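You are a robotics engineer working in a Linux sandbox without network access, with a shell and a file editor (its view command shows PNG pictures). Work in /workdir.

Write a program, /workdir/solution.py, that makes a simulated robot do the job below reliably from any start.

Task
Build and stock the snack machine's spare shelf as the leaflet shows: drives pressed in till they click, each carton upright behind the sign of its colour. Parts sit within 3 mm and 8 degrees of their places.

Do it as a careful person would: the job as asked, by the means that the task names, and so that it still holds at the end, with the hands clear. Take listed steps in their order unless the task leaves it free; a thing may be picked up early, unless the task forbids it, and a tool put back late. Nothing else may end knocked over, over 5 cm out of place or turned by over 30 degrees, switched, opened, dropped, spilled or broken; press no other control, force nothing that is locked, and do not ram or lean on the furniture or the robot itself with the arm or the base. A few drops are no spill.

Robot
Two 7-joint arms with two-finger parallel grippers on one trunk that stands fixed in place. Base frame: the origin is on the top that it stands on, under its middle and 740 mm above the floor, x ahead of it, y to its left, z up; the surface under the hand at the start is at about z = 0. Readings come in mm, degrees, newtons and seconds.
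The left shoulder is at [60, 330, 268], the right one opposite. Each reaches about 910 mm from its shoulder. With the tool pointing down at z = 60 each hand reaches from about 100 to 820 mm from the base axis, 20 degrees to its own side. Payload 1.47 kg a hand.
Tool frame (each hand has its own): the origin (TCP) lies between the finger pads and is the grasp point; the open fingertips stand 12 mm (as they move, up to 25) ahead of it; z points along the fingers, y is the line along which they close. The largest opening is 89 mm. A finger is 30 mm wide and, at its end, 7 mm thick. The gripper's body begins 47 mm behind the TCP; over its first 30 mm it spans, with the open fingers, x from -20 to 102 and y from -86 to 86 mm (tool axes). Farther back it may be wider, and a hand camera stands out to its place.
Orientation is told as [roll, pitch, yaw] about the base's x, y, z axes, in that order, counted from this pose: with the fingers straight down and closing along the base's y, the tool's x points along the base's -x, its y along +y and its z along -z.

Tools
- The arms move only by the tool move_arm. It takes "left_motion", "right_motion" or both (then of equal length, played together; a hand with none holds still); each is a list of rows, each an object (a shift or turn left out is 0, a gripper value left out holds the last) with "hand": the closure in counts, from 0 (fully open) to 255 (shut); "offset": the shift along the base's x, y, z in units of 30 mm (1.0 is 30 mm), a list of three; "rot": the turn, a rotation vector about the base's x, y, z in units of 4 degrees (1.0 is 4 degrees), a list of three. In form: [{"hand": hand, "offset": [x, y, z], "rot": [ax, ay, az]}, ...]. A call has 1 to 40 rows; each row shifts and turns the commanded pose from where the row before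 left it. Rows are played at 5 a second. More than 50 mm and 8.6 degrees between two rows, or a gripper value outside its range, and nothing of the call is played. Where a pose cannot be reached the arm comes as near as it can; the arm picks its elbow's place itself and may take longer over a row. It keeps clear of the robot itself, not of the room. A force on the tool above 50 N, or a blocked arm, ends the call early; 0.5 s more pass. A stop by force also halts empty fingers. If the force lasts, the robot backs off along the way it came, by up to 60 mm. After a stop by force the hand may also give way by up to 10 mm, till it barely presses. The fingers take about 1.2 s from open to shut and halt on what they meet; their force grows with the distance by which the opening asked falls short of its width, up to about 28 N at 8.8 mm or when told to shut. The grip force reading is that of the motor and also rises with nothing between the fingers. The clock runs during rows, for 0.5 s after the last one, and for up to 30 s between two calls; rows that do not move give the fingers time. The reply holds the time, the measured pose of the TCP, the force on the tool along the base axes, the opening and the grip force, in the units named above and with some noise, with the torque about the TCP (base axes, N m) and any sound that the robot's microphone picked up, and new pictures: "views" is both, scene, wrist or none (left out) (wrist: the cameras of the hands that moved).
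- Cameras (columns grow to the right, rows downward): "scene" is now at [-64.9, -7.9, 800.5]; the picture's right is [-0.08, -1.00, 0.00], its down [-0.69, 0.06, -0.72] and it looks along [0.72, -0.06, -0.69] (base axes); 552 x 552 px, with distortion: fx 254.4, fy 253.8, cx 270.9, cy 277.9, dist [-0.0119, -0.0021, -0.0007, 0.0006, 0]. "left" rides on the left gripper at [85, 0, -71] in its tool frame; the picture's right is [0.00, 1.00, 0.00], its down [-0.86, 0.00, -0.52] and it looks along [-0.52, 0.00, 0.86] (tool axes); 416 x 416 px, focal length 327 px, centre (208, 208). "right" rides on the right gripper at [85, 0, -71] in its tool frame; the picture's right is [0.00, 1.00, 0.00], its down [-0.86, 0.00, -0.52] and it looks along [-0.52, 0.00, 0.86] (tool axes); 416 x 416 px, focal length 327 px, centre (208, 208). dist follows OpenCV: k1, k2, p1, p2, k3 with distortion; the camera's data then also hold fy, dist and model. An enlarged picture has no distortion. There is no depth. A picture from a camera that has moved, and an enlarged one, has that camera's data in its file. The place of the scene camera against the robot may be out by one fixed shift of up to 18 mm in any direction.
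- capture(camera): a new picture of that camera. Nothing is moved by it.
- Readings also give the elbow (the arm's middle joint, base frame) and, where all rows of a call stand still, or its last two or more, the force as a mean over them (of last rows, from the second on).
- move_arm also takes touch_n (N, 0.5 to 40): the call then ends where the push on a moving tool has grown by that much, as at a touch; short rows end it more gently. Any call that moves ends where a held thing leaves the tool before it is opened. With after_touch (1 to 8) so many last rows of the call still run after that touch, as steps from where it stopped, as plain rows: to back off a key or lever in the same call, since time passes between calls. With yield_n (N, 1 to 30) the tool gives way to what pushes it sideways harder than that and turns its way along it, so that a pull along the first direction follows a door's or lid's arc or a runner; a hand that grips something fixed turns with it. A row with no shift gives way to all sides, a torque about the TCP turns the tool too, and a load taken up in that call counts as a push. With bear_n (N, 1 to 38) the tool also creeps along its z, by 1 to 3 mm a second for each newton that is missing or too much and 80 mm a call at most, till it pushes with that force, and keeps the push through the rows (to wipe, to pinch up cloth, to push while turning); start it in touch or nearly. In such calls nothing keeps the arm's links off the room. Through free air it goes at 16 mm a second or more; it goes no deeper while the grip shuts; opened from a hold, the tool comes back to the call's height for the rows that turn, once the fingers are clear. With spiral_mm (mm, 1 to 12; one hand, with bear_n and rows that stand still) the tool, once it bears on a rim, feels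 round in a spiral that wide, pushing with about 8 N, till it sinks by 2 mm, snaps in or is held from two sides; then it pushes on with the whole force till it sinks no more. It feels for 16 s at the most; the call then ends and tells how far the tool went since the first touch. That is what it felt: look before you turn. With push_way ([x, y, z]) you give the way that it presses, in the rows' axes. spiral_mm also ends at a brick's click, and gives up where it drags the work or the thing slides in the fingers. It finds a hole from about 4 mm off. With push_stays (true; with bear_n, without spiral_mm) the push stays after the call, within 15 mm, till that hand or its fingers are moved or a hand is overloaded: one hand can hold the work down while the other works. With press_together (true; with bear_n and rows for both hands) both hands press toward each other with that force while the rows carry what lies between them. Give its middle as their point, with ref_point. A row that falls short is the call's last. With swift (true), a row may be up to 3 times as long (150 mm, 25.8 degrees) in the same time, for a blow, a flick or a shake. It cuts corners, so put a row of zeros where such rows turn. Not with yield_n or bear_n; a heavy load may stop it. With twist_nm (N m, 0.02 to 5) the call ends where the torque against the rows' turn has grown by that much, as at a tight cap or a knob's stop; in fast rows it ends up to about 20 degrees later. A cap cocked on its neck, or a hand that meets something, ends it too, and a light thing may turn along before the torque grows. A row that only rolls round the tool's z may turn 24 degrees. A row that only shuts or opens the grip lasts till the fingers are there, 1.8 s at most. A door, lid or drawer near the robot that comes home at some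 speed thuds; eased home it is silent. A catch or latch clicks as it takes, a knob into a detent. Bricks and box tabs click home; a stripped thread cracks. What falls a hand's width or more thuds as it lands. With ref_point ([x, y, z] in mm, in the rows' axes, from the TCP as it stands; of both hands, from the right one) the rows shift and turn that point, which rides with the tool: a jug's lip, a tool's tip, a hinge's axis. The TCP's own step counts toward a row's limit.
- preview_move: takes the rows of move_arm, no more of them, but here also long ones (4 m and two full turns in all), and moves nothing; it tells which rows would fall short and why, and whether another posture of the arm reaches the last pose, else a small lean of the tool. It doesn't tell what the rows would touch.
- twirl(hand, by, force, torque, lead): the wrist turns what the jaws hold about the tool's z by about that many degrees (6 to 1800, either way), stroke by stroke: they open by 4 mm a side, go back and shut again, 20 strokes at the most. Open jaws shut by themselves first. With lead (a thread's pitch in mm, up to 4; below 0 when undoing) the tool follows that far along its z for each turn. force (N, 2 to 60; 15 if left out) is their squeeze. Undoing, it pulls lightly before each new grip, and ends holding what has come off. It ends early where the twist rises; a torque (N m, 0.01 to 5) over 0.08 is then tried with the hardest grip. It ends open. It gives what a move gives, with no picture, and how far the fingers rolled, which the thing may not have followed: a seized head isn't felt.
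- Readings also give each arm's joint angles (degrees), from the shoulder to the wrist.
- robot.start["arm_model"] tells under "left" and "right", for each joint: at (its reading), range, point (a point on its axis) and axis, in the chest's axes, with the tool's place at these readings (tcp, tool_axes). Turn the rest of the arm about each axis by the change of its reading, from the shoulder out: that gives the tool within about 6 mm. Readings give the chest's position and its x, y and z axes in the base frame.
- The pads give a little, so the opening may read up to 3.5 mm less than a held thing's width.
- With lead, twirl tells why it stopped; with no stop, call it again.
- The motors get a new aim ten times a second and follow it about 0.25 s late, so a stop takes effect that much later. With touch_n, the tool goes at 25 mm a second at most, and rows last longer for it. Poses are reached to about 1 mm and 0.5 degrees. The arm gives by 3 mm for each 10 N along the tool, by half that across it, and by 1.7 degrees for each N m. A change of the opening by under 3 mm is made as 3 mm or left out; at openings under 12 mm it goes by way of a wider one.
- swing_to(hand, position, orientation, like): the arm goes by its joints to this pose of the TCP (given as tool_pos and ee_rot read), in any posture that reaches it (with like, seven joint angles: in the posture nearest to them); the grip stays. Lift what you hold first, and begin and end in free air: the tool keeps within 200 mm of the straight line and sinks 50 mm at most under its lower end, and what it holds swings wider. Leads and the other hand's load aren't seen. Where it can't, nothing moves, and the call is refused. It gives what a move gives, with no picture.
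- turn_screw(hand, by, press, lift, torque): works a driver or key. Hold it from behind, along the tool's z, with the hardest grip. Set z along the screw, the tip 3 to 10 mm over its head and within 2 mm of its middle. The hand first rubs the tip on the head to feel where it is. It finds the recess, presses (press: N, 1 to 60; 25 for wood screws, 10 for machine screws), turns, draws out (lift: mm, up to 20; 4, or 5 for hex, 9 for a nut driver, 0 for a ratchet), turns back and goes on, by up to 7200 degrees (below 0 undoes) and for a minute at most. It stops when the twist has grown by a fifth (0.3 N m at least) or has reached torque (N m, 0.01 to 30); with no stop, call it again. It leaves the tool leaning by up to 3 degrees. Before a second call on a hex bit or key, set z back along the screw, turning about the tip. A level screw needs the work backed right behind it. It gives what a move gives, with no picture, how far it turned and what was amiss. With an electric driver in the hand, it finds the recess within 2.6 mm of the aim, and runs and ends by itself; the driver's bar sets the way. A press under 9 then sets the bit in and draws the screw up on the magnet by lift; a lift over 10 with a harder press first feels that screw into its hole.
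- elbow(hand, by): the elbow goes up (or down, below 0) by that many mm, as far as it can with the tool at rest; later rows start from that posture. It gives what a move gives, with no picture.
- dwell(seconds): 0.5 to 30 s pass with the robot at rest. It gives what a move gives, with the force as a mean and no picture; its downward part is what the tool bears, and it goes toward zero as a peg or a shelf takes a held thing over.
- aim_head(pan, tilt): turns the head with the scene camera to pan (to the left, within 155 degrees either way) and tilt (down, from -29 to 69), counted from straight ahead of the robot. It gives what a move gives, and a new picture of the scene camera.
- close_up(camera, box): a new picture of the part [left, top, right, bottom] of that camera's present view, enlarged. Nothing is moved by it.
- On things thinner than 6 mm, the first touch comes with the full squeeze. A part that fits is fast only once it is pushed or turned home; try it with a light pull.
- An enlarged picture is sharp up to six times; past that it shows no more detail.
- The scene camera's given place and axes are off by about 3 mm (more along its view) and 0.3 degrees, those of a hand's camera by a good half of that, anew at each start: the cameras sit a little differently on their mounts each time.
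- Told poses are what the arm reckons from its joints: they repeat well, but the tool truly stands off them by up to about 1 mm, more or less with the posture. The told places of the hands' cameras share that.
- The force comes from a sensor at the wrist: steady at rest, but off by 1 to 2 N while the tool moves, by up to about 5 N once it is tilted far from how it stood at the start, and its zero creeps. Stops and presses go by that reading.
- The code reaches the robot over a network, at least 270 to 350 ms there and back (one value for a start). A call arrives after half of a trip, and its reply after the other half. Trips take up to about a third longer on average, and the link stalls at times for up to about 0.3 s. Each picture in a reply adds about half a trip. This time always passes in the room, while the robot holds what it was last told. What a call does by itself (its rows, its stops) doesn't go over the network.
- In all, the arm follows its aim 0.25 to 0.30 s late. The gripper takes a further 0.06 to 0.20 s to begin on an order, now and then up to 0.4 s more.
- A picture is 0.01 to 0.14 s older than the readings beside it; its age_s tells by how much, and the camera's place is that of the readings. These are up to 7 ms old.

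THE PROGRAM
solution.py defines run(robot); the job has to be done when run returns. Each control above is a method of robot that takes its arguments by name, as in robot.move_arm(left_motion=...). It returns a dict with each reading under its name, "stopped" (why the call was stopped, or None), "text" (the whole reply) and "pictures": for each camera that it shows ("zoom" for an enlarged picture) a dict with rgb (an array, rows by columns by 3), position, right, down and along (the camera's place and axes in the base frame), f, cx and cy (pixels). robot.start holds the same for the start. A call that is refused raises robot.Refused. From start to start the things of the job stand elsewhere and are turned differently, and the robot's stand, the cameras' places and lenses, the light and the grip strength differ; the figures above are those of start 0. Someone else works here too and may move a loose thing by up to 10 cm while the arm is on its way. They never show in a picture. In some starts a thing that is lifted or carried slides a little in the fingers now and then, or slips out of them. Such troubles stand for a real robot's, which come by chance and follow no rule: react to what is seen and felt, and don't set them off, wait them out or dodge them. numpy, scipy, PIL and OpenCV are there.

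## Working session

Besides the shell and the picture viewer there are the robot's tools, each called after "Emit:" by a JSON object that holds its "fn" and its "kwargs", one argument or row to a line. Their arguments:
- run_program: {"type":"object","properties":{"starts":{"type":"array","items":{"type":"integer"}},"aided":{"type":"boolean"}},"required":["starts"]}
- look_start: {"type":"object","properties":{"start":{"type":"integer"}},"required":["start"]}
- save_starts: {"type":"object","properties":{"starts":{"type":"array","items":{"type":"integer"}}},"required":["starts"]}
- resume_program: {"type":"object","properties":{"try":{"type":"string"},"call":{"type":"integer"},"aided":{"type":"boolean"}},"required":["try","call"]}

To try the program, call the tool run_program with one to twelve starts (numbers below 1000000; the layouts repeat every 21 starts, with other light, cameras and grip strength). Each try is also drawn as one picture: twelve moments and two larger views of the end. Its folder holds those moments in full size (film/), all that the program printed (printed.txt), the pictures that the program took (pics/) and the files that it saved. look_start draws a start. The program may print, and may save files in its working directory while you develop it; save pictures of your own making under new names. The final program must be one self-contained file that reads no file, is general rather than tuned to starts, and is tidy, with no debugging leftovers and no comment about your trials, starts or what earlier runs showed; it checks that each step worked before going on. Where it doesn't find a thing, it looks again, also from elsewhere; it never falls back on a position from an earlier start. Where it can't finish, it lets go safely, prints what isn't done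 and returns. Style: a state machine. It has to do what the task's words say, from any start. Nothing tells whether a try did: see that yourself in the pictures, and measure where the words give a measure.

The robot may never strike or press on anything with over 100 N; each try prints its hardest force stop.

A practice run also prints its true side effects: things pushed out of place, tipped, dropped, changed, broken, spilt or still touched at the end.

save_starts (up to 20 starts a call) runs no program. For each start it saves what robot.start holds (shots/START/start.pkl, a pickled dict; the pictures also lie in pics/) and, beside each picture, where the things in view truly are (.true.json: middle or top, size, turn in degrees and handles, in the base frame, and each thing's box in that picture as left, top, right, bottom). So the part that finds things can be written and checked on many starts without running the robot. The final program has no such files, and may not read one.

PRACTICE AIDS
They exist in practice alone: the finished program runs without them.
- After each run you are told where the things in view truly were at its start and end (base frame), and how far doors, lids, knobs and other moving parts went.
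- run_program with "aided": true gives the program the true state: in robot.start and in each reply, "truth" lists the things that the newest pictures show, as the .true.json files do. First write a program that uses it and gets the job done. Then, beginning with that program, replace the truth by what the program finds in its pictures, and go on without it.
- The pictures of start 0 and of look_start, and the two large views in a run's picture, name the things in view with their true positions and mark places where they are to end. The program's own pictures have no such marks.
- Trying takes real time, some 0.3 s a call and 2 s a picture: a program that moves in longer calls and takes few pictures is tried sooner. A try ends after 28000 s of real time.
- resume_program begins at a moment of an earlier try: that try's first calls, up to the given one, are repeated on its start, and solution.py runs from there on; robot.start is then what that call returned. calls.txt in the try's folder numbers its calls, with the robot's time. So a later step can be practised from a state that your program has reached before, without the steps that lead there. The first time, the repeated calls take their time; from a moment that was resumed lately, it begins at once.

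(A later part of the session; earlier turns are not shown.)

```bash
cd /workdir; cat src/d_find.py src/e_arm.py
```

```text
# ---------------------------------------------------------------- finding and fitting

def spread(x, y, z, roll, pitch, yaw):
    """Standard deviations of a pose, from mm and degrees."""
    return np.array([x, y, z, *np.radians([roll, pitch, yaw])])


LYING_FLAT = spread(20, 20, 0.02, 0.005, 0.005, 10)
LYING_ANYHOW = spread(20, 20, 3, 10, 10, 15)
IN_SLOT = spread(1.5, 1.5, 2, 3, 3, 1)
IN_FINGERS = spread(4, 0.4, 4, 0.5, 5, 0.5)
ON_MOUNT = spread(2.5, 2.5, 4, 0.4, 0.4, 0.4)
ON_HEAD = spread(15, 15, 15, 0.4, 0.4, 0.4)
VIEW_DRIFT = spread(0.8, 0.8, 0.8, 0.01, 0.01, 0.01)


def difference(pose, other, about):
    """The shift and turn, in the frame `about`, that take `other` to `pose`."""
    step = inverse(about) @ pose @ inverse(other) @ about
    return np.concatenate([step[:3, 3], cv2.Rodrigues(step[:3, :3])[0][:, 0]])


def adjust(unknowns, outlines, scale):
    """Move bodies and camera mounts so that the outlines meet the edges that were found for them.

    Each unknown is (body or camera, the pose it is expected at, frame of its spread, its spread).
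    """
    size = 6 * len(unknowns)
    for _ in range(5):
        matrix, vector = np.zeros((size, size)), np.zeros(size)
        for body, outline in outlines:
            misses = outline.misses(body.pose)
            slopes = np.zeros((len(misses), size))
            for index, (thing, _, about, _) in enumerate(unknowns):
                if thing is body:
                    slopes[:, 6 * index:6 * index + 6] = outline.slopes(body.pose, about)
                elif thing is outline.view.camera:
                    slopes[:, 6 * index:6 * index + 6] = -outline.slopes(body.pose, outline.view.told)
            weights = outline.weights(misses, scale) / max(1.0, len(misses) / 60)
            weighted = slopes.T * weights
            matrix += weighted @ slopes
            vector += weighted @ misses
        for index, (thing, expected, about, deviation) in enumerate(unknowns):
            rows = np.arange(6 * index, 6 * index + 6)
            matrix[rows, rows] += deviation ** -2
            vector[rows] += difference(thing.mount if isinstance(thing, Camera) else thing.pose, expected, about) / deviation ** 2
        for step, (thing, _, about, _) in zip(-np.linalg.solve(matrix, vector).reshape(-1, 6), unknowns):
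            if isinstance(thing, Camera):
                thing.mount = nudged(about, step) @ thing.mount
            else:
                thing.pose = nudged(about, step) @ inverse(about) @ thing.pose


def drifting(views):
    """Copies of views that may each be a little off, and the unknowns for that."""
    views = [copy.copy(view) for view in views]
    for view in views:
        view.camera = copy.copy(view.camera)
    return views, [(view.camera, view.camera.mount, np.eye(4), VIEW_DRIFT) for view in views]


def fit(body, views, others, deviation, about=None, spans=(6, 4, 2.5), drift=False):
    """Refine a body's pose on the edges in these views; gives the share of its outline that was found."""
    views, unknowns = drifting(views) if drift else (views, [])
    unknowns.append((body, body.pose, frame(body.centre) if about is None else about, deviation))
    spacing = 6 if body.shape.radius > 140 else 3
    for span in spans:
        outlines = [Outline(view, body, others, spacing).search(span) for view in views]
        adjust(unknowns, [(body, outline) for outline in outlines], span / 2.5)
    found = np.concatenate([outline.agreement(body.pose) for outline in outlines])
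    return float(found.sum()) / max(len(found), 20)


def calibrate(camera, deviation, views, deck, deck_deviation, others, tools=()):
    """Fit a camera's mount and the deck together; for a hand camera, its open fingertips help."""
    unknowns = [(deck, deck.pose, frame(deck.centre), deck_deviation), (camera, camera.mount, np.eye(4), deviation)]
    fingers = [(Body(FINGERTIPS, tool), view) for tool, view in zip(tools, views)]
    for span, finger_span in ((6, 0), (4, 0), (3, 7), (2.5, 4), (2, 2)):
        outlines = [(deck, Outline(view, deck, others, 6).search(span)) for view in views]
        outlines += [(body, Outline(view, body, [], 3).search(finger_span)) for body, view in fingers if finger_span]
        adjust(unknowns, outlines, max(span, finger_span) / 2.5)
    return float(np.concatenate([outline.agreement(body.pose) for body, outline in outlines]).mean())


def spins(first, last, step):
    return [turn(Z, yaw) for yaw in np.arange(first, last, step)]


def resting(shape, axes, x, y, level):
    """The pose of a shape that lies with these axes on this level, its middle over (x, y)."""
    middle = axes @ shape.centre
    return frame((x - middle[0], y - middle[1], level - (shape.vertices @ axes[2]).min()), axes)


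def open_labels(view, known):
    """A view's labels, less the floor and what known bodies account for."""
    labels = view.labels.copy()
    labels[view.cover(view.extra, grow=6) | view.cover(known, grow=1) | ~view.cover([TABLE])] = LABELS.index("hidden")
    return labels


def shadow_of(shape, pose, eye, level, corner, size, grain):
    """The materials of a shape, as the eye sees them against a level plane."""
    canvas = np.zeros((size, size), np.uint8)
    pieces = [apply(pose, corners) for corners in shape.corners]
    order = range(len(pieces)) if len(pieces) > 5 else np.argsort([-np.linalg.norm(p.mean(0) - eye) for p in pieces])
    for index in order:
        rays = pieces[index] - eye
        spots = eye[:2] + rays[:, :2] * (level - eye[2]) / np.minimum(rays[:, 2:], -1)
        paint(canvas, np.clip((spots - corner) / grain, -2000, 2000), MATERIAL[shape.materials[index]] + 1)
    return canvas


def matches(shape, attitudes, sights, seed, reach, grain):
    """For each attitude, the place within reach of the seed where the shape suits the labels best.

    Sights are pairs of a view and its labels. Gives (area in mm2 that speaks for it, pose), best first.
    """
    steps = np.round(np.broadcast_to(reach, 2) / grain).astype(int)
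    poses = [resting(shape, axes, *seed) for axes in attitudes]
    scores = np.zeros((len(poses), 2 * steps[1] + 1, 2 * steps[0] + 1), np.float32)
    for view, labels in sights:
        middle = np.mean([apply(pose, shape.centre) for pose in poses], axis=0)
        rays = np.vstack([apply(pose, shape.vertices) for pose in poses[::3]]) - view.origin
        spots = view.origin[:2] + rays[:, :2] * (middle[2] - view.origin[2]) / np.minimum(rays[:, 2:], -1)
        half = math.ceil(min(np.abs(spots - middle[:2]).max(), 3 * shape.radius) / grain) + 1
        grid = np.stack(np.meshgrid(*[middle[k] + grain * np.arange(-half - steps[k], half + steps[k] + 1) for k in (0, 1)],
                                    middle[2:]), -1)[:, :, 0]
        pixels = np.float32(view.project(grid))
        evidence = {name: cv2.remap(cv2.blur(SUPPORT[name][labels], (2, 2)), pixels[..., 0] + 0.5, pixels[..., 1] + 0.5,
                                    cv2.INTER_LINEAR) for name in set(shape.materials)}
        for score, pose in zip(scores, poses):
            canvas = shadow_of(shape, pose, view.origin, middle[2], middle[:2] - half * grain, 2 * half + 1, grain)
            for name, values in evidence.items():
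                score += cv2.matchTemplate(values, np.float32(canvas == MATERIAL[name] + 1), cv2.TM_CCORR)
    found = []
    for score, pose in zip(scores, poses):
        row, column = np.unravel_index(np.argmax(score), score.shape)
        found.append((float(score[row, column]) * grain ** 2, shifted(pose, (*((column, row) - steps) * grain, 0))))
    return sorted(found, key=lambda match: -match[0])


def support_for(body, sights):
    """The area (mm2) of a body's silhouettes that the labels speak for, and their whole area in sight."""
    score = area = 0.0
    for view, labels in sights:
        canvas = np.zeros(labels.shape, np.uint8)
        pieces = [apply(body.pose, corners) for corners in body.shape.corners]
        for index in np.argsort([-np.linalg.norm(piece.mean(0) - view.origin) for piece in pieces]):
            paint(canvas, np.clip(view.project(pieces[index]), -4000, 4000), index + 1)
        pixel = (view.local(body.centre)[2] / view.f) ** 2
        for index, name in enumerate(body.shape.materials):
            under = labels[(canvas == index + 1) & (labels != LABELS.index("hidden"))]
            score, area = score + pixel * SUPPORT[name][under].sum(), area + pixel * len(under)
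    return score, area


def blobs(sights, label, height, least):
    """Where the patches with this label lie, if at this height; the largest first."""
    found = []
    for view, labels in sights:
        mask = cv2.morphologyEx(np.uint8(labels == LABELS.index(label)), cv2.MORPH_OPEN, np.ones((3, 3), np.uint8))
        _, _, stats, centres = cv2.connectedComponentsWithStats(mask)
        for pixels, centre in zip(stats[1:, cv2.CC_STAT_AREA], centres[1:]):
            place = view.on_level(centre, height)
            area = pixels * (view.local(place)[2] / view.f) ** 2
            if least < area < 20000 and np.all((place[:2] > WORKTOP[0]) & (place[:2] < WORKTOP[1])):
                found.append((area, place))
    return [place for _, place in sorted(found, key=lambda blob: -blob[0])]


def level_at(bodies, x, y):
    """Height of the table, tray or deck floor at this place."""
    level = 0.0
    for body in bodies:
        local = apply(inverse(body.pose), (x, y, 0))
        if body.shape.radius > 140 and body.shape.high[2] < 30 and np.all(np.abs(local[:2] - body.shape.centre[:2])
                                                                          < body.shape.high[:2] - body.shape.centre[:2]):
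            level = max(level, body.shape.piece_high[0, 2])
    return level


def clearance(part, others):
    """How far a part is from the nearest other body, up to 6 mm; negative if it reaches into one."""
    points = apply(part.pose, part.shape.skin)
    return min(body.shape.gap(apply(inverse(body.pose), points), 6) for body in others)


def is_borne(part, others):
    """Whether a part could lie so: not deep in anything, and with something to rest on under its middle or either side."""
    points = apply(part.pose, part.shape.skin)
    feet = np.float32(points[points[:, 2] - Relief(others).under(points, 4) < 5, :2])
    return (len(feet) > 0 and cv2.pointPolygonTest(cv2.convexHull(feet), part.centre[:2], True) > -10
            and clearance(part, others) > -4.5)


def lift_clear(part, others):
    """Raise a part by the little that it seems to reach into what it lies on."""
    for rise in (0, 1, 2, 3):
        if clearance(Body(part.shape, shifted(part.pose, rise * Z)), others) > -0.3:
            part.pose = shifted(part.pose, rise * Z)
            break


def settle(part, views, others):
    """Fit a loose part; if it comes out nearly flat on its support, lay it flat. Gives the share of outline found."""
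    share = fit(part, views, others, LYING_ANYHOW, spans=(7, 5, 3, 2), drift=True)
    free = part.pose
    axes = min((aligning(free[:3, :3] @ rest[2], Z) for rest in part.kind.rests + [ON_BACK, ON_SIDES[1]]), key=angle_of)
    level = level_at(others, *part.centre[:2])
    if angle_of(axes) < 6 and abs(part.vertices[:, 2].min() - level) < 7:
        part.pose = resting(part.shape, axes @ free[:3, :3], *part.centre[:2], level)
        flat_share = fit(part, views, others, spread(20, 20, 0.5, 0.01, 0.01, 10), spans=(3, 2), drift=True)
        if flat_share > share - 0.08:
            part.pose = shifted(part.pose, Z * (level - part.vertices[:, 2].min()))
            return flat_share
        part.pose = free
    lift_clear(part, others)
    return share


def locate(part, views, others, seed, reach=36):
    """Find how a part lies near the seed. Gives the evidence for it (mm2), or 0 if it is not there."""
    sights = [(view, open_labels(view, [body for body in others if isinstance(body, Part)])) for view in views]
    level = level_at(others, *seed[:2])
    attitudes = [spin @ rest for rest in part.kind.rests for spin in spins(0, 360, 12)]
    tried, best = [], (0, None)
    found = matches(part.shape, attitudes, sights, (*seed[:2], level), reach, 2.0)
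    for score, pose in found:
        if len(tried) == 4 or score < 0.75 * found[0][0] or score <= 0:
            break
        if any(angle_of(inverse(other) @ pose @ flip) < 30 for other in tried for flip in part.kind.flips):
            continue
        tried.append(pose)
        part.pose = pose
        share = settle(part, views, others)
        score, area = support_for(part, sights)
        if share > 0.58 and score > 0.35 * area and score * (0.5 + share) > best[0]:
            best = score * (0.5 + share), part.pose
    part.pose = best[1]
    return best[0]


class Traces:
    """What a view shows, pixel by pixel, of the edges and the face of a plate that could be anywhere."""

    BINS = 12

    def __init__(self, view, material, known):
        self.view = view
        level = cv2.blur(view.rgb.mean(-1), (5, 5))[..., None] + 40
        slopes = np.stack([cv2.Sobel(view.rgb, -1, *order) / (8 * level) for order in ((1, 0), (0, 1))], -1)
        angles = np.arange(self.BINS) * math.pi / self.BINS
        across = np.moveaxis(np.linalg.norm(slopes @ np.float32([-np.sin(angles), np.cos(angles)]), axis=2), -1, 0)
        edges = np.clip((across - 2 * np.roll(across, self.BINS // 2, 0) - 0.015) / 0.04, 0, 1)
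        edges = np.array([cv2.dilate(layer, np.ones((3, 3), np.uint8)) for layer in edges])
        hidden = view.cover(view.extra + [body for body in known if body.shape is LEAFLET], grow=5)
        shown = np.where(view.cover([body for body in known if isinstance(body, Part)]), 0.4, 1) * ~hidden
        self.edges = np.float32((np.maximum(2 * edges - 1, -shown) - 0.7 * edges * self.known_edges(known)) * ~hidden)
        plain = material in ("steel", "white")
        rough = np.clip((across.max(0) - 0.03) / 0.04, 0, 1)
        self.face = np.float32(shown * (SUPPORT[material][view.labels] * (0.4 if plain else 1) - 2 * rough * plain))

    def bin_of(self, along):
        return np.round(np.arctan2(along[..., 1], along[..., 0]) / math.pi * self.BINS).astype(int) % self.BINS

    def known_edges(self, bodies):
        """For each direction, the pixels near an edge of these bodies."""
        layers = np.zeros((self.BINS, *self.view.rgb.shape[:2]), np.uint8)
        for body in bodies:
            planes, eye = body.shape.edge_planes, apply(inverse(body.pose), self.view.origin)
            ends = body.vertices[body.shape.edges[(planes[..., :3] @ eye + planes[..., 3] > 0).any(1)]]
            for a, b in self.view.project(ends[self.view.local(ends)[..., 2].min(1) > 30]):
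                cv2.line(layers[self.bin_of(b - a)], np.int32(a.round()), np.int32(b.round()), 1, 4)
        return layers | np.roll(layers, 1, 0) | np.roll(layers, -1, 0)

    def lines(self, count):
        """The ends, as rays, of the longest straight edges; those that nothing known explains come first."""
< truncated lines 280-339 >
..., 3))] + [plates for pair in itertools.combinations(traces, 2)
                                                for line in edges_in_space(*pair) for plates in plates_along(line, size)])
    foot = plates[:, 0, 2] - np.abs(plates[:, 1:, 2]).sum(1)
    plates = plates[(foot > -6) & (foot < 75)]

    def score(plates):
        return np.mean([trace.score(*plates.transpose(1, 0, 2)) for trace in traces], axis=0)

    guesses = [(slot @ frame(axes=turn(X, lean)), IN_SLOT, 0.45) for slot in slots for lean in (0, 6, -6)]
    scores = np.concatenate([score(some) for some in np.array_split(plates, len(plates) // 20000 + 1)])
    for _ in range(5):
        if scores.max(initial=0) < 0.1:
            break
        centre, length, height = plates[np.argmax(scores)]
        scores[np.linalg.norm(np.abs(plates) - np.abs(plates[np.argmax(scores)]), axis=2).max(1) < 7] = -1
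        axes = np.column_stack([unit(length), unit(np.cross(height, length)), unit(height)])
        guesses.append((frame(centre - height, axes), LYING_ANYHOW, 1.22))
    best = (0, None)
    for part.pose, deviation, least in guesses:
        share = fit(part, views, others, deviation, spans=(5, 3, 2), drift=True)
        worth = score(np.array([[part.centre, *(part.pose[:3, [0, 2]] * size / 2).T]]))[0] + share
        if share > 0.6 and worth > least and worth - least / 2 > best[0] and is_borne(part, others):
            best = worth - least / 2, part.pose
    part.pose = best[1]


def whiteness(part, views):
    """How white these views show the patches of a part that should be printed."""
    total = weight = 0.0
    for view, ranges in itertools.product(views, part.kind.marks):
        eye = unit(apply(inverse(part.pose), view.origin) - part.shape.centre)
        x, z = np.meshgrid(*[np.linspace(*limits, 15) for limits in ranges])
        pixels = view.project(apply(part.pose, np.stack([x, 0 * x + np.sign(eye[1]) * part.shape.high[1], z], -1)))
        if view.inside(pixels).all():
            rgb = view.sample(pixels)
            total, weight = total + eye[1] ** 2 * np.mean(rgb.min(-1) / rgb.max(-1).clip(1)), weight + eye[1] ** 2
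    return total / max(weight, 0.3)


def tell_top(part, views, others):
    """A fallen part may fit its outline either way up: decide by its print or by its rounded corners."""
    options = []
    for part.pose in (part.pose, part.pose @ frame(2 * part.shape.centre, turn(Y, 180))):
        share = 0 if part.kind.marks else fit(part, views, others, LYING_ANYHOW, spans=(3, 2), drift=True)
        options.append((share + whiteness(part, views) + 0.04 * part.pose[2, 2], part.pose))
    part.pose = max(options, key=lambda option: option[0])[1]
    lift_clear(part, others)


def read_lanes(view, leaflet):
    """The colours of the lanes from left to right, as the leaflet's plan shows them, or None."""
    across, up = np.meshgrid(*[np.arange(*limits) for limits in PLAN_PANEL])
    pixels = view.project(apply(leaflet.pose @ BOARD, np.stack([across, up, 0 * up], -1)))
    labels = np.where(view.inside(pixels), label_colours(view.sample(pixels)), 0)
    masks = {colour: labels == LABELS.index(colour) for colour in LANE_COLOURS}
    if min(mask.sum() for mask in masks.values()) < 60:
        return None
    middles = {colour: np.median(across[mask]) for colour, mask in masks.items()}
    return sorted(middles, key=middles.get) if np.diff(sorted(middles.values())).min() > 15 else None

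# ---------------------------------------------------------------- the arms

class Chain:
    """Kinematics of one arm, from the model that the robot tells."""

    def __init__(self, model, chest):
        self.at, self.range = np.array(model["at"]), np.array(model["range"])
        self.points = apply(chest, model["point"])
        self.axes = np.array([unit(chest[:3, :3] @ axis) for axis in np.array(model["axis"])])
        self.tool = chest @ frame(model["tcp"], Rotation.from_matrix(np.array(model["tool_axes"]).T).as_matrix())
        self.shoulder, self.sense = self.points[0], np.sign(self.axes[0, 2])
        self.span = np.linalg.norm(np.diff(self.points[[1, 3, 5]], axis=0), axis=1).sum()
        wrist = apply(inverse(self.tool), self.points[5])
        self.wrist_back, self.wrist_aside = -wrist[2], np.linalg.norm(wrist[:2])

    def slack(self, poses):
        """About how much farther the arm could stretch than these tool poses ask."""
        out = poses[..., :3, 3] - self.wrist_back * poses[..., :3, 2] - self.shoulder
        along = np.sum(out * poses[..., :3, 2], -1)
        return self.span - np.hypot(along, np.sqrt(np.maximum(np.sum(out * out, -1) - along ** 2, 0)) - self.wrist_aside)

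    def forward(self, angles):
        axes, place = np.eye(3), np.zeros(3)
        points, lines = np.empty((7, 3)), np.empty((7, 3))
        for joint in range(7):
            points[joint], lines[joint] = axes @ self.points[joint] + place, axes @ self.axes[joint]
            axes = axes @ turn(self.axes[joint], angles[joint] - self.at[joint])
            place = points[joint] - axes @ self.points[joint]
        return frame(place, axes) @ self.tool, points, lines

    def bearing(self, pose):
        """Direction from the shoulder to the wrist, in degrees."""
        wrist = apply(pose, (0, 0, -230)) - self.shoulder
        return math.degrees(math.atan2(wrist[1], wrist[0]))

    def solve(self, pose, swivel=0.0):
        """Joint angles for a tool pose with the elbow up, or None."""
        if self.slack(pose) < 0:
            return None
        angles = np.array([self.sense * self.bearing(pose) - swivel, 20, swivel, 95, 0, 75, 0.0])
        tool = self.forward(angles)[0]
        angles[6] = -self.sense * wrap(heading(pose) - heading(tool))
        free = [0, 1, 3, 4, 5, 6]
        for _ in range(25):
            tool, points, lines = self.forward(angles)
            error = np.concatenate([pose[:3, 3] - tool[:3, 3], 200 * cv2.Rodrigues(pose[:3, :3] @ tool[:3, :3].T)[0][:, 0]])
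            if np.linalg.norm(error) < 0.5:
                angles[6] = wrap(angles[6])
                inside = (angles > self.range[:, 0] + 4) & (angles < self.range[:, 1] - 4)
                return angles if inside[:6].all() and abs(angles[6]) < 168 and angles[3] > 36 else None
            slopes = np.hstack([np.cross(lines, tool[:3, 3] - points), 200 * lines]).T[:, free]
            step = np.degrees(np.linalg.solve(slopes.T @ slopes + 60 * np.eye(6), slopes.T @ error))
            angles[free] += step * min(1.0, 25 / np.abs(step).max())
            angles[3] = max(angles[3], 26)
        return None

    def links(self, angles):
        """Points along the upper arm, the forearm and the wrist."""
        tool, points, _ = self.forward(angles)
        joints = [points[1], points[3], points[4], apply(tool, (0, 0, -230))]
        return np.vstack([np.linspace(a, b, 9)[1:] for a, b in zip(joints, joints[1:])])


def lean_of(pose):
    """The rotation that takes a tool pointing straight down to this one's direction."""
    return aligning(-Z, pose[:3, 2])


def heading(pose):
    """The tool's yaw once its lean is taken out."""
    return yaw_of(lean_of(pose).T @ pose[:3, :3] @ DOWN)


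def straight(start, end, step=45.0, spin=None, about=None):
    """Poses on the straight way from start to end, or on the arc about a point.

    `spin` is the turn about the vertical, if not the short one.
    """
    spin = wrap(heading(end) - heading(start)) if spin is None else spin
    leans = rotvec(lean_of(start)), rotvec(lean_of(end))

    def place(share):
        line = start[:3, 3] * (1 - share) + end[:3, 3] * share
        if about is None:
            return line
        radius = math.dist(start[:2, 3], about[:2]) * (1 - share) + math.dist(end[:2, 3], about[:2]) * share
        return (*about[:2] + radius * unit(line[:2] - about[:2]), line[2])

    def poses(count):
        return [frame(place(s), cv2.Rodrigues(leans[0] * (1 - s) + leans[1] * s)[0] @ tool_axes(heading(start) + spin * s))
                for s in np.linspace(0, 1, count + 1)]

    trial = poses(8)
    turning = 8 * max(angle_of(a[:3, :3].T @ b[:3, :3]) for a, b in zip(trial, trial[1:]))
    return poses(max(1, math.ceil(max(np.linalg.norm(end[:3, 3] - start[:3, 3]) / step, turning / 8.3))))[1:]


def looking_at(point, distance, yaw, pitch):
    """The tool pose whose camera has the point in its middle."""
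    axes = tool_axes(yaw, pitch)
    return frame(np.asarray(point, float) - axes @ (CAMERA_PLACE + CAMERA_ALONG * distance), axes)


def counts_for(width):
    return 255 if width <= 0 else int(round(np.clip((WIDEST - width) / 0.35, 0, 255)))


class Arm:
    """One arm with its gripper and camera."""

    def __init__(self, cell, side):
        self.cell, self.side = cell, side
        start = cell.robot.start
        self.chain = Chain(start["arm_model"][side], frame(start["chest position"], np.array(start["chest axes"]).T))
        self.sign = 1 if side == "left" else -1
        self.aim = self.pose  # the commanded pose, which the arm settles around
        self.rest = frame((420, self.sign * 430, 370), tool_axes(self.sign * 150))
        self.camera, self.bracket = Camera(), inverse(self.pose) @ told_pose(start["pictures"][side])
        self.wide = View(start["pictures"][side], self.camera, self.pose @ self.bracket)
        self.held, self.grip = None, None  # the part in the fingers and its pose in the tool's frame

    def read(self, name):
        return np.array(self.cell.readings[f"{self.side}_{name}"], float)

    @property
    def pose(self):
        roll, pitch, yaw = self.read("ee_rot")
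        return frame(self.read("tool_pos"), tool_axes(yaw, pitch, roll))

    @property
    def width(self):
        return float(self.read("gripper_width"))

    @property
    def fingers(self):
        return Body(finger_shape(int(np.clip(round(self.width), 0, 89))), self.pose)

    @property
    def limbs(self):
        """Generous bodies round the upper arm, the forearm and the wrist."""
        joints = self.chain.forward(self.read("joint angles"))[1][[1, 3, 4]]
        ends = [*joints, apply(self.pose, -230 * Z)]
        return [Body(limb_shape(round(np.linalg.norm(b - a), -1)), frame(a, aligning(Z, unit(b - a))))
                for a, b in zip(ends, ends[1:])]

    @property
    def bulk(self):
        """Points of the hand and of what it holds, in the tool's frame."""
        load = [apply(self.grip, self.held.shape.skin)] if self.held else []
        return np.vstack([self.fingers.shape.vertices, HAND.skin[::8]] + load)

    def is_at(self, pose, within=2.5):
        return np.linalg.norm(self.pose[:3, 3] - pose[:3, 3]) < within and angle_of(inverse(self.pose) @ pose) < within

    def strain(self, pose, leaflet):
        """What it costs the arm to hold this pose; infinite if it is out of reach or too near the leaflet."""
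        angles = self.chain.solve(pose)
        if angles is None:
            return math.inf
        gap = gap_to_sheet(leaflet, self.chain.links(angles))
        return math.inf if gap < 64 else max(0, 55 - angles[3]) / 15 + (max(0, 95 - gap) / 20) ** 2

    def skeleton(self, pose):
        """Points along the middle of the arm and the hand, for a pose within reach."""
        angles = self.chain.solve(pose)
        hand = apply(pose, [(0, 0, 0), (0, 0, -75), (0, 0, -150), CAMERA_PLACE])
        return hand if angles is None else np.vstack([self.chain.links(angles), hand])

    def spin_to(self, pose):
        """The turn about the vertical to this pose that keeps the last joint within its range."""
        short = wrap(heading(pose) - heading(self.aim))
        angles = self.chain.solve(pose)
        last = angles[6] if angles is not None else self.sign * (heading(pose) - self.chain.bearing(pose)) % 360 - 180
        wanted = self.sign * (last - self.read("joint angles")[6]) + self.chain.bearing(pose) - self.chain.bearing(self.aim)
        return short + 360 * round((wanted - short) / 360)

    def rows(self, poses):
        return [{"offset": ((b[:3, 3] - a[:3, 3]) / 30).tolist(),
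                 "rot": (np.degrees(rotvec(b[:3, :3] @ a[:3, :3].T)) / 4).tolist()}
                for a, b in zip([self.aim] + poses, poses)]

    def arrived(self, aim, trust=0.2):
        """Keep the estimate of the commanded pose in step with the measured one."""
        pose = self.pose
        off = np.concatenate([pose[:3, 3] - aim[:3, 3], rotvec(pose[:3, :3] @ aim[:3, :3].T)])
        self.aim = frame(aim[:3, 3] + trust * off[:3], cv2.Rodrigues(trust * off[3:])[0] @ aim[:3, :3])

    def follow(self, poses, opening=None, **options):
        """Move through the poses, one row each. Ends at a stop or where the arm falls short; gives the last reply."""
        poses = straight(self.aim, poses[0], 49) + poses[1:]
        for first in range(0, len(poses), 40):
            part = poses[first:first + 40]
            rows = self.rows(part)
            if opening is not None:
                rows[0]["hand"] = counts_for(opening)
            reply = self.cell.call("move_arm", **{f"{self.side}_motion": rows}, **options)
            if reply["stopped"] or not self.is_at(part[-1], 5):
                self.aim = self.pose
                break
            self.arrived(part[-1])
        return reply

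    def swing(self, pose):
        """Go by the joints to this pose, with the elbow straight up, so high that the hand doesn't dip on the way."""
        angles, now = self.chain.solve(pose), self.read("joint angles")
        if angles is None:
            return
        lowest = min(apply(self.chain.forward(now + share * (angles - now))[0], self.bulk)[:, 2].min()
                     for share in np.linspace(0, 1, 9))
        rise = Z * max(0.0, CRUISE - 8 - lowest)
        if rise.any():
            self.move(shifted(self.aim, rise))
        orientation = Rotation.from_matrix(pose[:3, :3] @ DOWN).as_euler("xyz", degrees=True)
        self.cell.call("swing_to", hand=self.side, position=(pose[:3, 3] + rise).tolist(),
                       orientation=orientation.tolist(), like=angles.tolist())
        self.arrived(shifted(pose, rise))

    def square_up(self):
        """Left to itself the elbow wanders aside: bring it back up while the hand is empty and aloft."""
        angles, now = self.chain.solve(self.aim), self.read("joint angles")
        aloft = apply(self.aim, self.bulk)[:, 2].min() > CRUISE - 8
        if aloft and not self.held and angles is not None and abs(now[2]) > 25 and abs(angles[6] - now[6]) < 90:
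            self.swing(self.aim)

    def move(self, pose, step=45.0, **options):
        return self.follow(straight(self.aim, pose, step), **options)

    def set_opening(self, width):
        return self.cell.call("move_arm", **{f"{self.side}_motion": [{"hand": counts_for(width)}]})

    def look(self):
        picture = self.follow([self.aim], views="wrist")["pictures"][self.side]
        return View(picture, self.camera, self.pose @ self.bracket, [self.fingers], self.cell.trays)
```

```bash
cd /workdir; cat src/g_cell.py
```

```text
# ---------------------------------------------------------------- the robot among the things

DECK_DRIFT = spread(4, 4, 0.02, 0.005, 0.005, 1.0)
IN_PLACE = spread(1, 1, 0.4, 2, 1, 1.5)
FIXED = spread(*[0.01] * 6)


class Cell:
    """The robot, and what it has seen of the things around it."""

    def __init__(self, robot):
        self.robot, self.readings = robot, robot.start
        self.left, self.right = self.arms = [Arm(self, "left"), Arm(self, "right")]
        self.head, self.panorama = Camera(), None
        self.deck, self.leaflet = Body(DECK, None, "deck"), Body(LEAFLET, None, "leaflet")
        self.tray, self.rack = self.trays = [Body(PLAIN_TRAY, None, "tray"), Body(RACK_TRAY, None, "rack")]
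        self.sounds, self.emptied = "", []
        self.parts = [Part(kind, colour) for kind in KINDS.values() for colour in kind.shapes
                      for _ in range(len(PLACES[kind.name]) // len(kind.shapes))]

    def call(self, name, **arguments):
        reply = getattr(self.robot, name)(**arguments)
        if "left_tool_pos" in reply:
            self.readings = reply
        self.sounds += str(reply.get("heard") or "")
        for arm in self.arms:
            if arm.held:
                arm.held.pose = arm.pose @ arm.grip
        return reply

    def bodies(self, *less):
        things = [self.deck, self.leaflet, self.tray, self.rack] + self.parts
        return [thing for thing in things if thing.pose is not None and thing not in less]

    def scenery(self, *less):
        return [TABLE] + self.bodies(*less)

    # ---- moving

    def relief_for(self, arm):
        """What a load has to pass over, if all of that is known."""
        if arm.held and all(part.pose is not None for part in self.parts):
            return Relief(self.bodies(arm.held, self.leaflet))
        return None

    def aloft(self, arm, pose, relief=None):
        """This tool pose, raised so far that the hand and its load clear everything."""
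        points = apply(pose, arm.bulk)
        rise = max(0.0, HEADROOM - relief.room(points, 30) if relief else CRUISE - points[:, 2].min())
        if self.leaflet.pose is not None:
            while gap_to_sheet(self.leaflet, points + Z * rise) < 30:
                rise += 15
        return shifted(pose, Z * rise)

    def travel(self, arm, goal, opening=None, stay_up=False):
        """Go up, across and down to a pose, with the other arm out of the way. Tells whether the hand got there."""
        for other in self.arms:
            if other is not arm and goal is not arm.rest and not other.held:
                self.park(other)
        arm.square_up()
        relief = self.relief_for(arm)
        goal = self.aloft(arm, goal, relief) if stay_up else goal
        way = [arm.aim] + straight(arm.aim, goal, 40, arm.spin_to(goal), None if arm.held else arm.chain.shoulder)
        heights = np.array([self.aloft(arm, pose, relief)[2, 3] for pose in way])
        heights = maximum_filter1d(heights, 3, mode="nearest") if relief else heights
        heights = np.minimum(np.maximum.accumulate(heights), np.maximum.accumulate(heights[::-1])[::-1])
        corners = [arm.aim] + [shifted(pose, Z * (z - pose[2, 3])) for pose, z in zip(way, heights)] + [goal]
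        poses = [pose for a, b in zip(corners, corners[1:]) if np.abs(a - b).max() > 1e-3 for pose in straight(a, b, 48)]
        if arm.follow(poses or [goal], opening)["stopped"]:
            return False
        if not arm.is_at(goal, 12):
            arm.move(self.aloft(arm, arm.aim))
            arm.swing(self.aloft(arm, goal))
        arm.square_up()
        if not arm.is_at(goal) and math.dist(arm.pose[:2, 3], goal[:2, 3]) < 15:
            arm.move(goal)
        return arm.is_at(goal, 5)

    def park(self, arm):
        if not arm.is_at(arm.rest, 10):
            self.travel(arm, arm.rest)

    def free_spot(self, arm, pose):
        """The tool's pose for setting its load down, turned as at this pose, where nothing else stands."""
        relief, tool = Relief(self.bodies(arm.held)), pose @ inverse(arm.grip)
        options = []
        for x, y in itertools.product(range(380, 621, 40), arm.sign * np.arange(0, 521, 40)):
            points = apply(tool, arm.bulk) + (x - pose[0, 3], y - pose[1, 3], 0)
            over = shifted(tool, (x - pose[0, 3], y - pose[1, 3], -relief.room(points, 25)))
            options.append((over[2, 3] + abs(y) / 50 + 10 * arm.strain(shifted(over, CRUISE * Z), self.leaflet), over))
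        return min(options, key=lambda option: option[0])[1]

    # ---- looking

    def look_at(self, arm, point, distance, yaw, pitch):
        """A view of the point, from the nearest direction to the given one that the arm can take."""
        for swing, lean in itertools.product((0, 25, -25, 50, -50, 80, -80, 120, -120), (pitch, 0, -15)):
            pose = self.aloft(arm, looking_at(point, distance, yaw + swing, lean))
            if arm.chain.solve(pose) is not None and (self.leaflet.pose is None or arm.strain(pose, self.leaflet) < 2):
                self.travel(arm, pose, None if arm.held else WIDEST)
                return arm.look()
        return None

    def look_round(self, point, distance, first_yaw=90, sides=2):
        """Views of a point from several sides, by the nearer hand."""
        arm = self.left if point[1] > 0 else self.right
        views = [self.look_at(arm, point, distance, arm.sign * (first_yaw + 90 * side), 8) for side in range(sides)]
        return [view for view in views if view]

    def zoom(self, point, radius, arm=None):
        """An enlarged view of the surroundings of a point, from this arm's camera or else from the head."""
        wide = arm.wide if arm else self.panorama
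        if arm:
            wide.told = arm.pose @ arm.bracket
        half = min(wide.f * radius / wide.local(point)[2], wide.size.min() / 2 - 1)
        middle = np.clip(wide.project(point), half, wide.size - half - 1)
        corners = [int(round(value)) for value in (*(middle - half), *(middle + half))]
        picture = self.call("close_up", camera=arm.side if arm else "scene", box=corners)["pictures"]["zoom"]
        hands = [other.fingers for other in self.arms] + [Body(HAND, other.pose) for other in self.arms if other is not arm]
        hands += [limb for other in self.arms if other is not arm for limb in other.limbs]
        return View(picture, wide.camera, wide.told if arm else told_pose(picture), hands, self.trays)

    def post_witness(self, busy, pose):
        """Bring the free hand to where its camera sees the face of a thin part at this pose. Gives that arm, or None."""
        arm = self.left if busy is self.right else self.right
        point = apply(pose, 30 * Z)
        taken = np.vstack([busy.skeleton(busy.pose), busy.skeleton(shifted(busy.pose, point - busy.pose[:3, 3]))])
        options = []
        for bearing, distance in itertools.product(arm.sign * np.arange(40, 141, 10), (430, 500)):
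            tool = looking_at(point, distance, bearing + 180, -22)
            cost = arm.strain(tool, self.leaflet) + 3 * abs(turn(Z, bearing)[:, 0] @ pose[:3, 0]) ** 2 + distance / 500
            if cost < math.inf and self.aloft(arm, tool)[2, 3] < tool[2, 3] + 1 and cdist(arm.skeleton(tool), taken).min() > 170:
                options.append((cost, tool))
        if not options:
            return None
        self.travel(arm, min(options, key=lambda option: option[0])[1], WIDEST)
        return arm

    def views_of(self, part, arm, witness=None):
        """Views of a part from the hand that is at it, from the head and from a witness."""
        views = [arm.look(), self.zoom(part.centre, 160)]
        return views + ([self.zoom(part.centre, max(110, part.shape.radius + 30), witness)] if witness else [])

    def overview(self):
        """Views from the head of both halves of the table."""
        for arm in self.arms:
            if not arm.held:
                self.park(arm)
        if self.panorama is None:
            picture = self.call("aim_head", pan=0, tilt=57)["pictures"]["scene"]
            self.panorama = View(picture, self.head, told_pose(picture))
        return [self.zoom((480, y, 0), 380) for y in (310, -310)]

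    # ---- the deck, the trays and the leaflet

    def spot_deck(self, views):
        sights = [(view, open_labels(view, [])) for view in views]
        self.deck.pose = matches(DECK, spins(0, 360, 4), sights, (500, 0, 3.5), (170, 330), 4)[0][1]

    def match_deck(self, view, reach):
        yaw = yaw_of(self.deck.pose)
        self.deck.pose = matches(DECK, spins(yaw - 6, yaw + 7, 1.5), [(view, open_labels(view, []))],
                                 (*self.deck.pose[:2, 3], 3.5), reach, 2)[0][1]

    def calibrate_hand(self, arm):
        """Settle how the hand's camera sits, from three views of the deck."""
        sides = ((170, 0), (90, 22), (10, 0)) if arm is self.left else ((-150, 5), (-70, 22), (10, 0))
        views = [self.look_at(arm, self.deck.centre, 290, yaw, pitch) for yaw, pitch in sides]
        if None in views:
            return False
        arm.camera.mount = np.eye(4)
        self.match_deck(views[1], 40)
        tools = [view.extra[0].pose for view in views]
        return calibrate(arm.camera, ON_MOUNT, views, self.deck, LYING_FLAT, [TABLE], tools) > 0.6

    def calibrate_head(self, views, seen):
        """Settle where the head's camera is, given where it first showed the deck."""
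        told = views[0].told
        self.head.mount = inverse(told) @ shifted(told, self.deck.pose[:3, 3] - seen[:3, 3]) @ self.head.mount
        return calibrate(self.head, ON_HEAD, views, self.deck, FIXED, [TABLE]) > 0.5

    def spot_trays(self, views):
        sights = [(view, open_labels(view, [self.deck])) for view in views]
        for body, y in ((self.tray, 330), (self.rack, -300)):
            body.pose = matches(PLAIN_TRAY, spins(-20, 21, 2), sights, (490, y, 0), (120, 220), 4)[0][1]
            fit(body, views, [TABLE, self.deck], LYING_FLAT, spans=(6, 4, 2))

    def spot_leaflet(self):
        view = self.zoom((200, 0, 60), 400)
        sights = [(view, open_labels(view, [self.deck]))]
        self.leaflet.pose = resting(LEAFLET, np.eye(3), 200, 0, 0)
        for reach in (150, 30):
            self.leaflet.pose = matches(LEAFLET, spins(-24, 25, 3), sights, (*self.leaflet.centre[:2], 0), reach, 5)[0][1]
        fit(self.leaflet, [view], [TABLE], LYING_FLAT, spans=(10, 6, 3))

    def carry_along(self):
        """Keep the fitted parts with the deck."""
        for part in self.parts:
            if part.place is not None:
                part.pose = self.deck.pose @ part.place

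    def find_deck(self):
        """Look for the deck anew, from the head and then from close by."""
        self.spot_deck(self.overview())
        self.carry_along()
        arm = next((arm for arm in self.arms if arm.held), None) or (self.left if self.deck.centre[1] > 0 else self.right)
        view = self.look_at(arm, self.deck.centre, 300, arm.sign * 90, 15)
        return view is not None and self.follow_deck([view])

    def follow_deck(self, views):
        """Refit the deck on these views; false if it isn't where it was."""
        before, fits = self.deck.pose, []
        for shift in (0 * X, 7 * Y, -7 * Y, 7 * X, -7 * X):
            self.deck.pose = before @ frame(shift)
            self.carry_along()
            fits.append((fit(self.deck, views, self.scenery(), DECK_DRIFT, spans=(7, 4, 3)), self.deck.pose))
            if fits[0][0] > 0.72:
                break
        share, pose = max(fits, key=lambda found: found[0])
        self.deck.pose = pose if share > 0.5 else before
        self.carry_along()
        return share > 0.5

    def fit_with_deck(self, part, views, expected, about, deviation, spans):
        """Fit a part and the deck together, trusting the first view's pose. Gives the share of the part's outline found."""
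        others, unknowns = drifting(views[1:])
        views, part.pose = views[:1] + others, expected
        unknowns += [(self.deck, self.deck.pose, frame(self.deck.centre), DECK_DRIFT), (part, expected, about, deviation)]
        for span in spans:
            outlines = [(body, Outline(view, body, self.scenery(), spacing).search(min(span, widest)))
                        for body, spacing, widest in ((part, 3, 12), (self.deck, 6, 5)) for view in views]
            adjust(unknowns, outlines, span / 2.5)
        found = np.concatenate([outline.agreement(part.pose, 2) for _, outline in outlines[:len(views)]])
        return found.sum() / max(len(found), 20)

    def sight_load(self, arm, views, grip):
        """Measure how the held part, first taken with this grip, now sits in the fingers; it may have slid down."""
        fits, deck = [], self.deck.pose
        guesses = [(arm.held.pose, (4, 3, 2.5), 0.03)]
        guesses += [(shifted(arm.pose @ grip, -slid * way_out(arm.pose)), (10, 6, 4, 2.5), -slid / 150) for slid in (0, 7, 14, 21)]
        for expected, spans, favour in guesses:
            self.deck.pose = deck
            share = self.fit_with_deck(arm.held, views, expected, arm.pose, IN_FINGERS, spans)
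            fits.append((share + favour, arm.held.pose, self.deck.pose))
            if max(found[0] for found in fits) > (0.75 if len(fits) > 1 else 0.98):
                break
        share, arm.held.pose, self.deck.pose = max(fits, key=lambda found: found[0])
        arm.grip = inverse(arm.pose) @ arm.held.pose
        self.carry_along()
        return share

    # ---- the parts

    def slot_of(self, part):
        """The slot of the rack in which a part stands, or None."""
        slots = [self.rack.pose @ slot for slot in RACKS.get(part.kind.name, ())]
        return next((slot for slot in slots if np.linalg.norm(slot[:3, 3] - part.pose[:3, 3]) < 9 and part.pose[2, 2] > 0.9), None)

    def open_slots(self, part, views):
        """The slots of the deck, well seen in these views, into which a thin part may have fallen."""
        return [slot for slot in (self.deck.pose @ place for place in PLACES[part.kind.name])
                if sum(view.inside(view.project(apply(slot, part.shape.vertices))).all() for view in views) > 1
                and all(np.linalg.norm(body.pose[:3, 3] - slot[:3, 3]) > 8 for body in self.bodies())]

    def stands_in(self, part, slot, views):
        """Whether a part stands or leans in this slot; sets its pose."""
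        for lean, play, least in ((0, 0.5, 0.68), (14, 4, 0.82), (-14, 4, 0.82)):
            part.pose = slot @ frame(5 * Z, turn(X, lean)) @ frame(-5 * Z)
            if fit(part, views, self.scenery(part), spread(0.6, 0.6, 0.1, play, 0.05, 0.5), part.pose, (5, 3, 2), True) > least:
                return True
        return False

    def confirm(self, part, views):
        """Whether a loose part still lies where it was seen; refines its pose."""
        before, slot = part.pose, self.slot_of(part)
        if slot is not None:
            found = self.stands_in(part, slot, views) or part.colour in LANE_COLOURS and self.tinted(part, slot, views)
        else:
            found = settle(part, views, self.scenery(part)) > 0.5 and (part.colour == "steel" or self.colour_share(part, views) > 0.15)
        part.pose = part.pose if found else before
        return found

    def tinted(self, part, pose, views):
        """Whether the part's colour shows at this pose, which it is then given."""
        part.pose = pose
        return self.colour_share(part, views) > 0.3

    @staticmethod
    def colour_share(part, views):
        score, area = support_for(part, [(view, open_labels(view, [])) for view in views])
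        return score / max(area, 1.0)

    def count_rack(self, views):
        """Find the thin parts in the slots of the rack."""
        for name, slots in RACKS.items():
            for slot in [self.rack.pose @ slot for slot in slots]:
                missing = [Part(part.kind, part.colour, slot) for part in self.parts if part.kind.name == name and part.pose is None]
                taken = [body.pose for body in self.bodies(self.rack)] + self.emptied
                if not missing or any(np.linalg.norm(pose[:3, 3] - slot[:3, 3]) < 15 for pose in taken):
                    continue
                best = max(missing, key=lambda part: self.colour_share(part, views))
                if (name != "sign" or self.colour_share(best, views) > 0.1) and self.confirm(best, views):
                    next(part for part in self.parts if part.name == best.name and part.pose is None).pose = best.pose

    def seeds_for(self, part, views):
        """Places where these views show patches of the part's colour that nothing known accounts for."""
        known = self.bodies(self.tray, self.rack, self.deck)
        label = {"black": "dark", "steel": "light", "white": "light"}.get(part.colour, part.colour)
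        seeds = []
        for seed in blobs([(view, open_labels(view, known)) for view in views], label, 0.7 * part.shape.high[2], 200):
            seeds += [seed] if all(np.linalg.norm(seed - other) > 25 for other in seeds) else []
        return seeds

    def pick_out(self, views):
        """Find the missing parts that these views show."""
        for part in sorted(self.parts, key=lambda part: -np.prod(part.shape.high - part.shape.low)):
            if part.pose is not None:
                continue
            others = self.scenery()
            if part.kind.thin:
                locate_plate(part, views, others, self.open_slots(part, views))
            else:
                finds = [(locate(part, views, others, seed), part.pose) for seed in self.seeds_for(part, views)[:5]]
                part.pose = max(finds, key=lambda find: find[0])[1] if finds else None
            if part.pose is not None and (part.kind.thin or part.kind.marks):
                tell_top(part, views, others)

    def refresh(self, views):
        """Bring the loose parts up to date with these views."""
        for part in self.parts:
            if part.place is None and part.pose is not None:
                showing = [view for view in views if view.inside(view.project(part.vertices), 8).all()
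                           and len(Outline(view, part, self.scenery()).points) > 20]
                if showing and not self.confirm(part, showing):
                    part.lose()
        self.count_rack(views)
        self.pick_out(views)

    def search(self, part):
        """Look for a missing part: where it was, then wherever the head sees its colour, then all over."""
        def places():
            if part.last_seen is not None:
                yield part.last_seen, 280, 30, 3
                yield part.last_seen, 380, 75, 3
            for seed in self.seeds_for(part, self.overview())[:4]:
                yield seed, 300, 45, 2
            for y in (400, 130, -130, -400):
                yield (500, y, 20), 400, 20, 3

        for place in places():
            self.refresh(self.look_round(*place))
            if part.pose is not None:
                return True
        return False

    def sits_right(self, part, views):
        """Whether a fitted part shows in its place."""
        share = self.fit_with_deck(part, views, part.pose, frame(part.centre), IN_PLACE, (5, 3, 2.5)) if views else 0
        off = difference(part.pose, self.deck.pose @ part.place, frame(part.centre))
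        self.carry_along()
        end_up = abs(off[2]) + abs(off[4]) * part.shape.high[0]
        return share > 0.55 and np.linalg.norm(off[:3]) < 3.5 and np.linalg.norm(off[3:]) < math.radians(8) and end_up < 5.5
```

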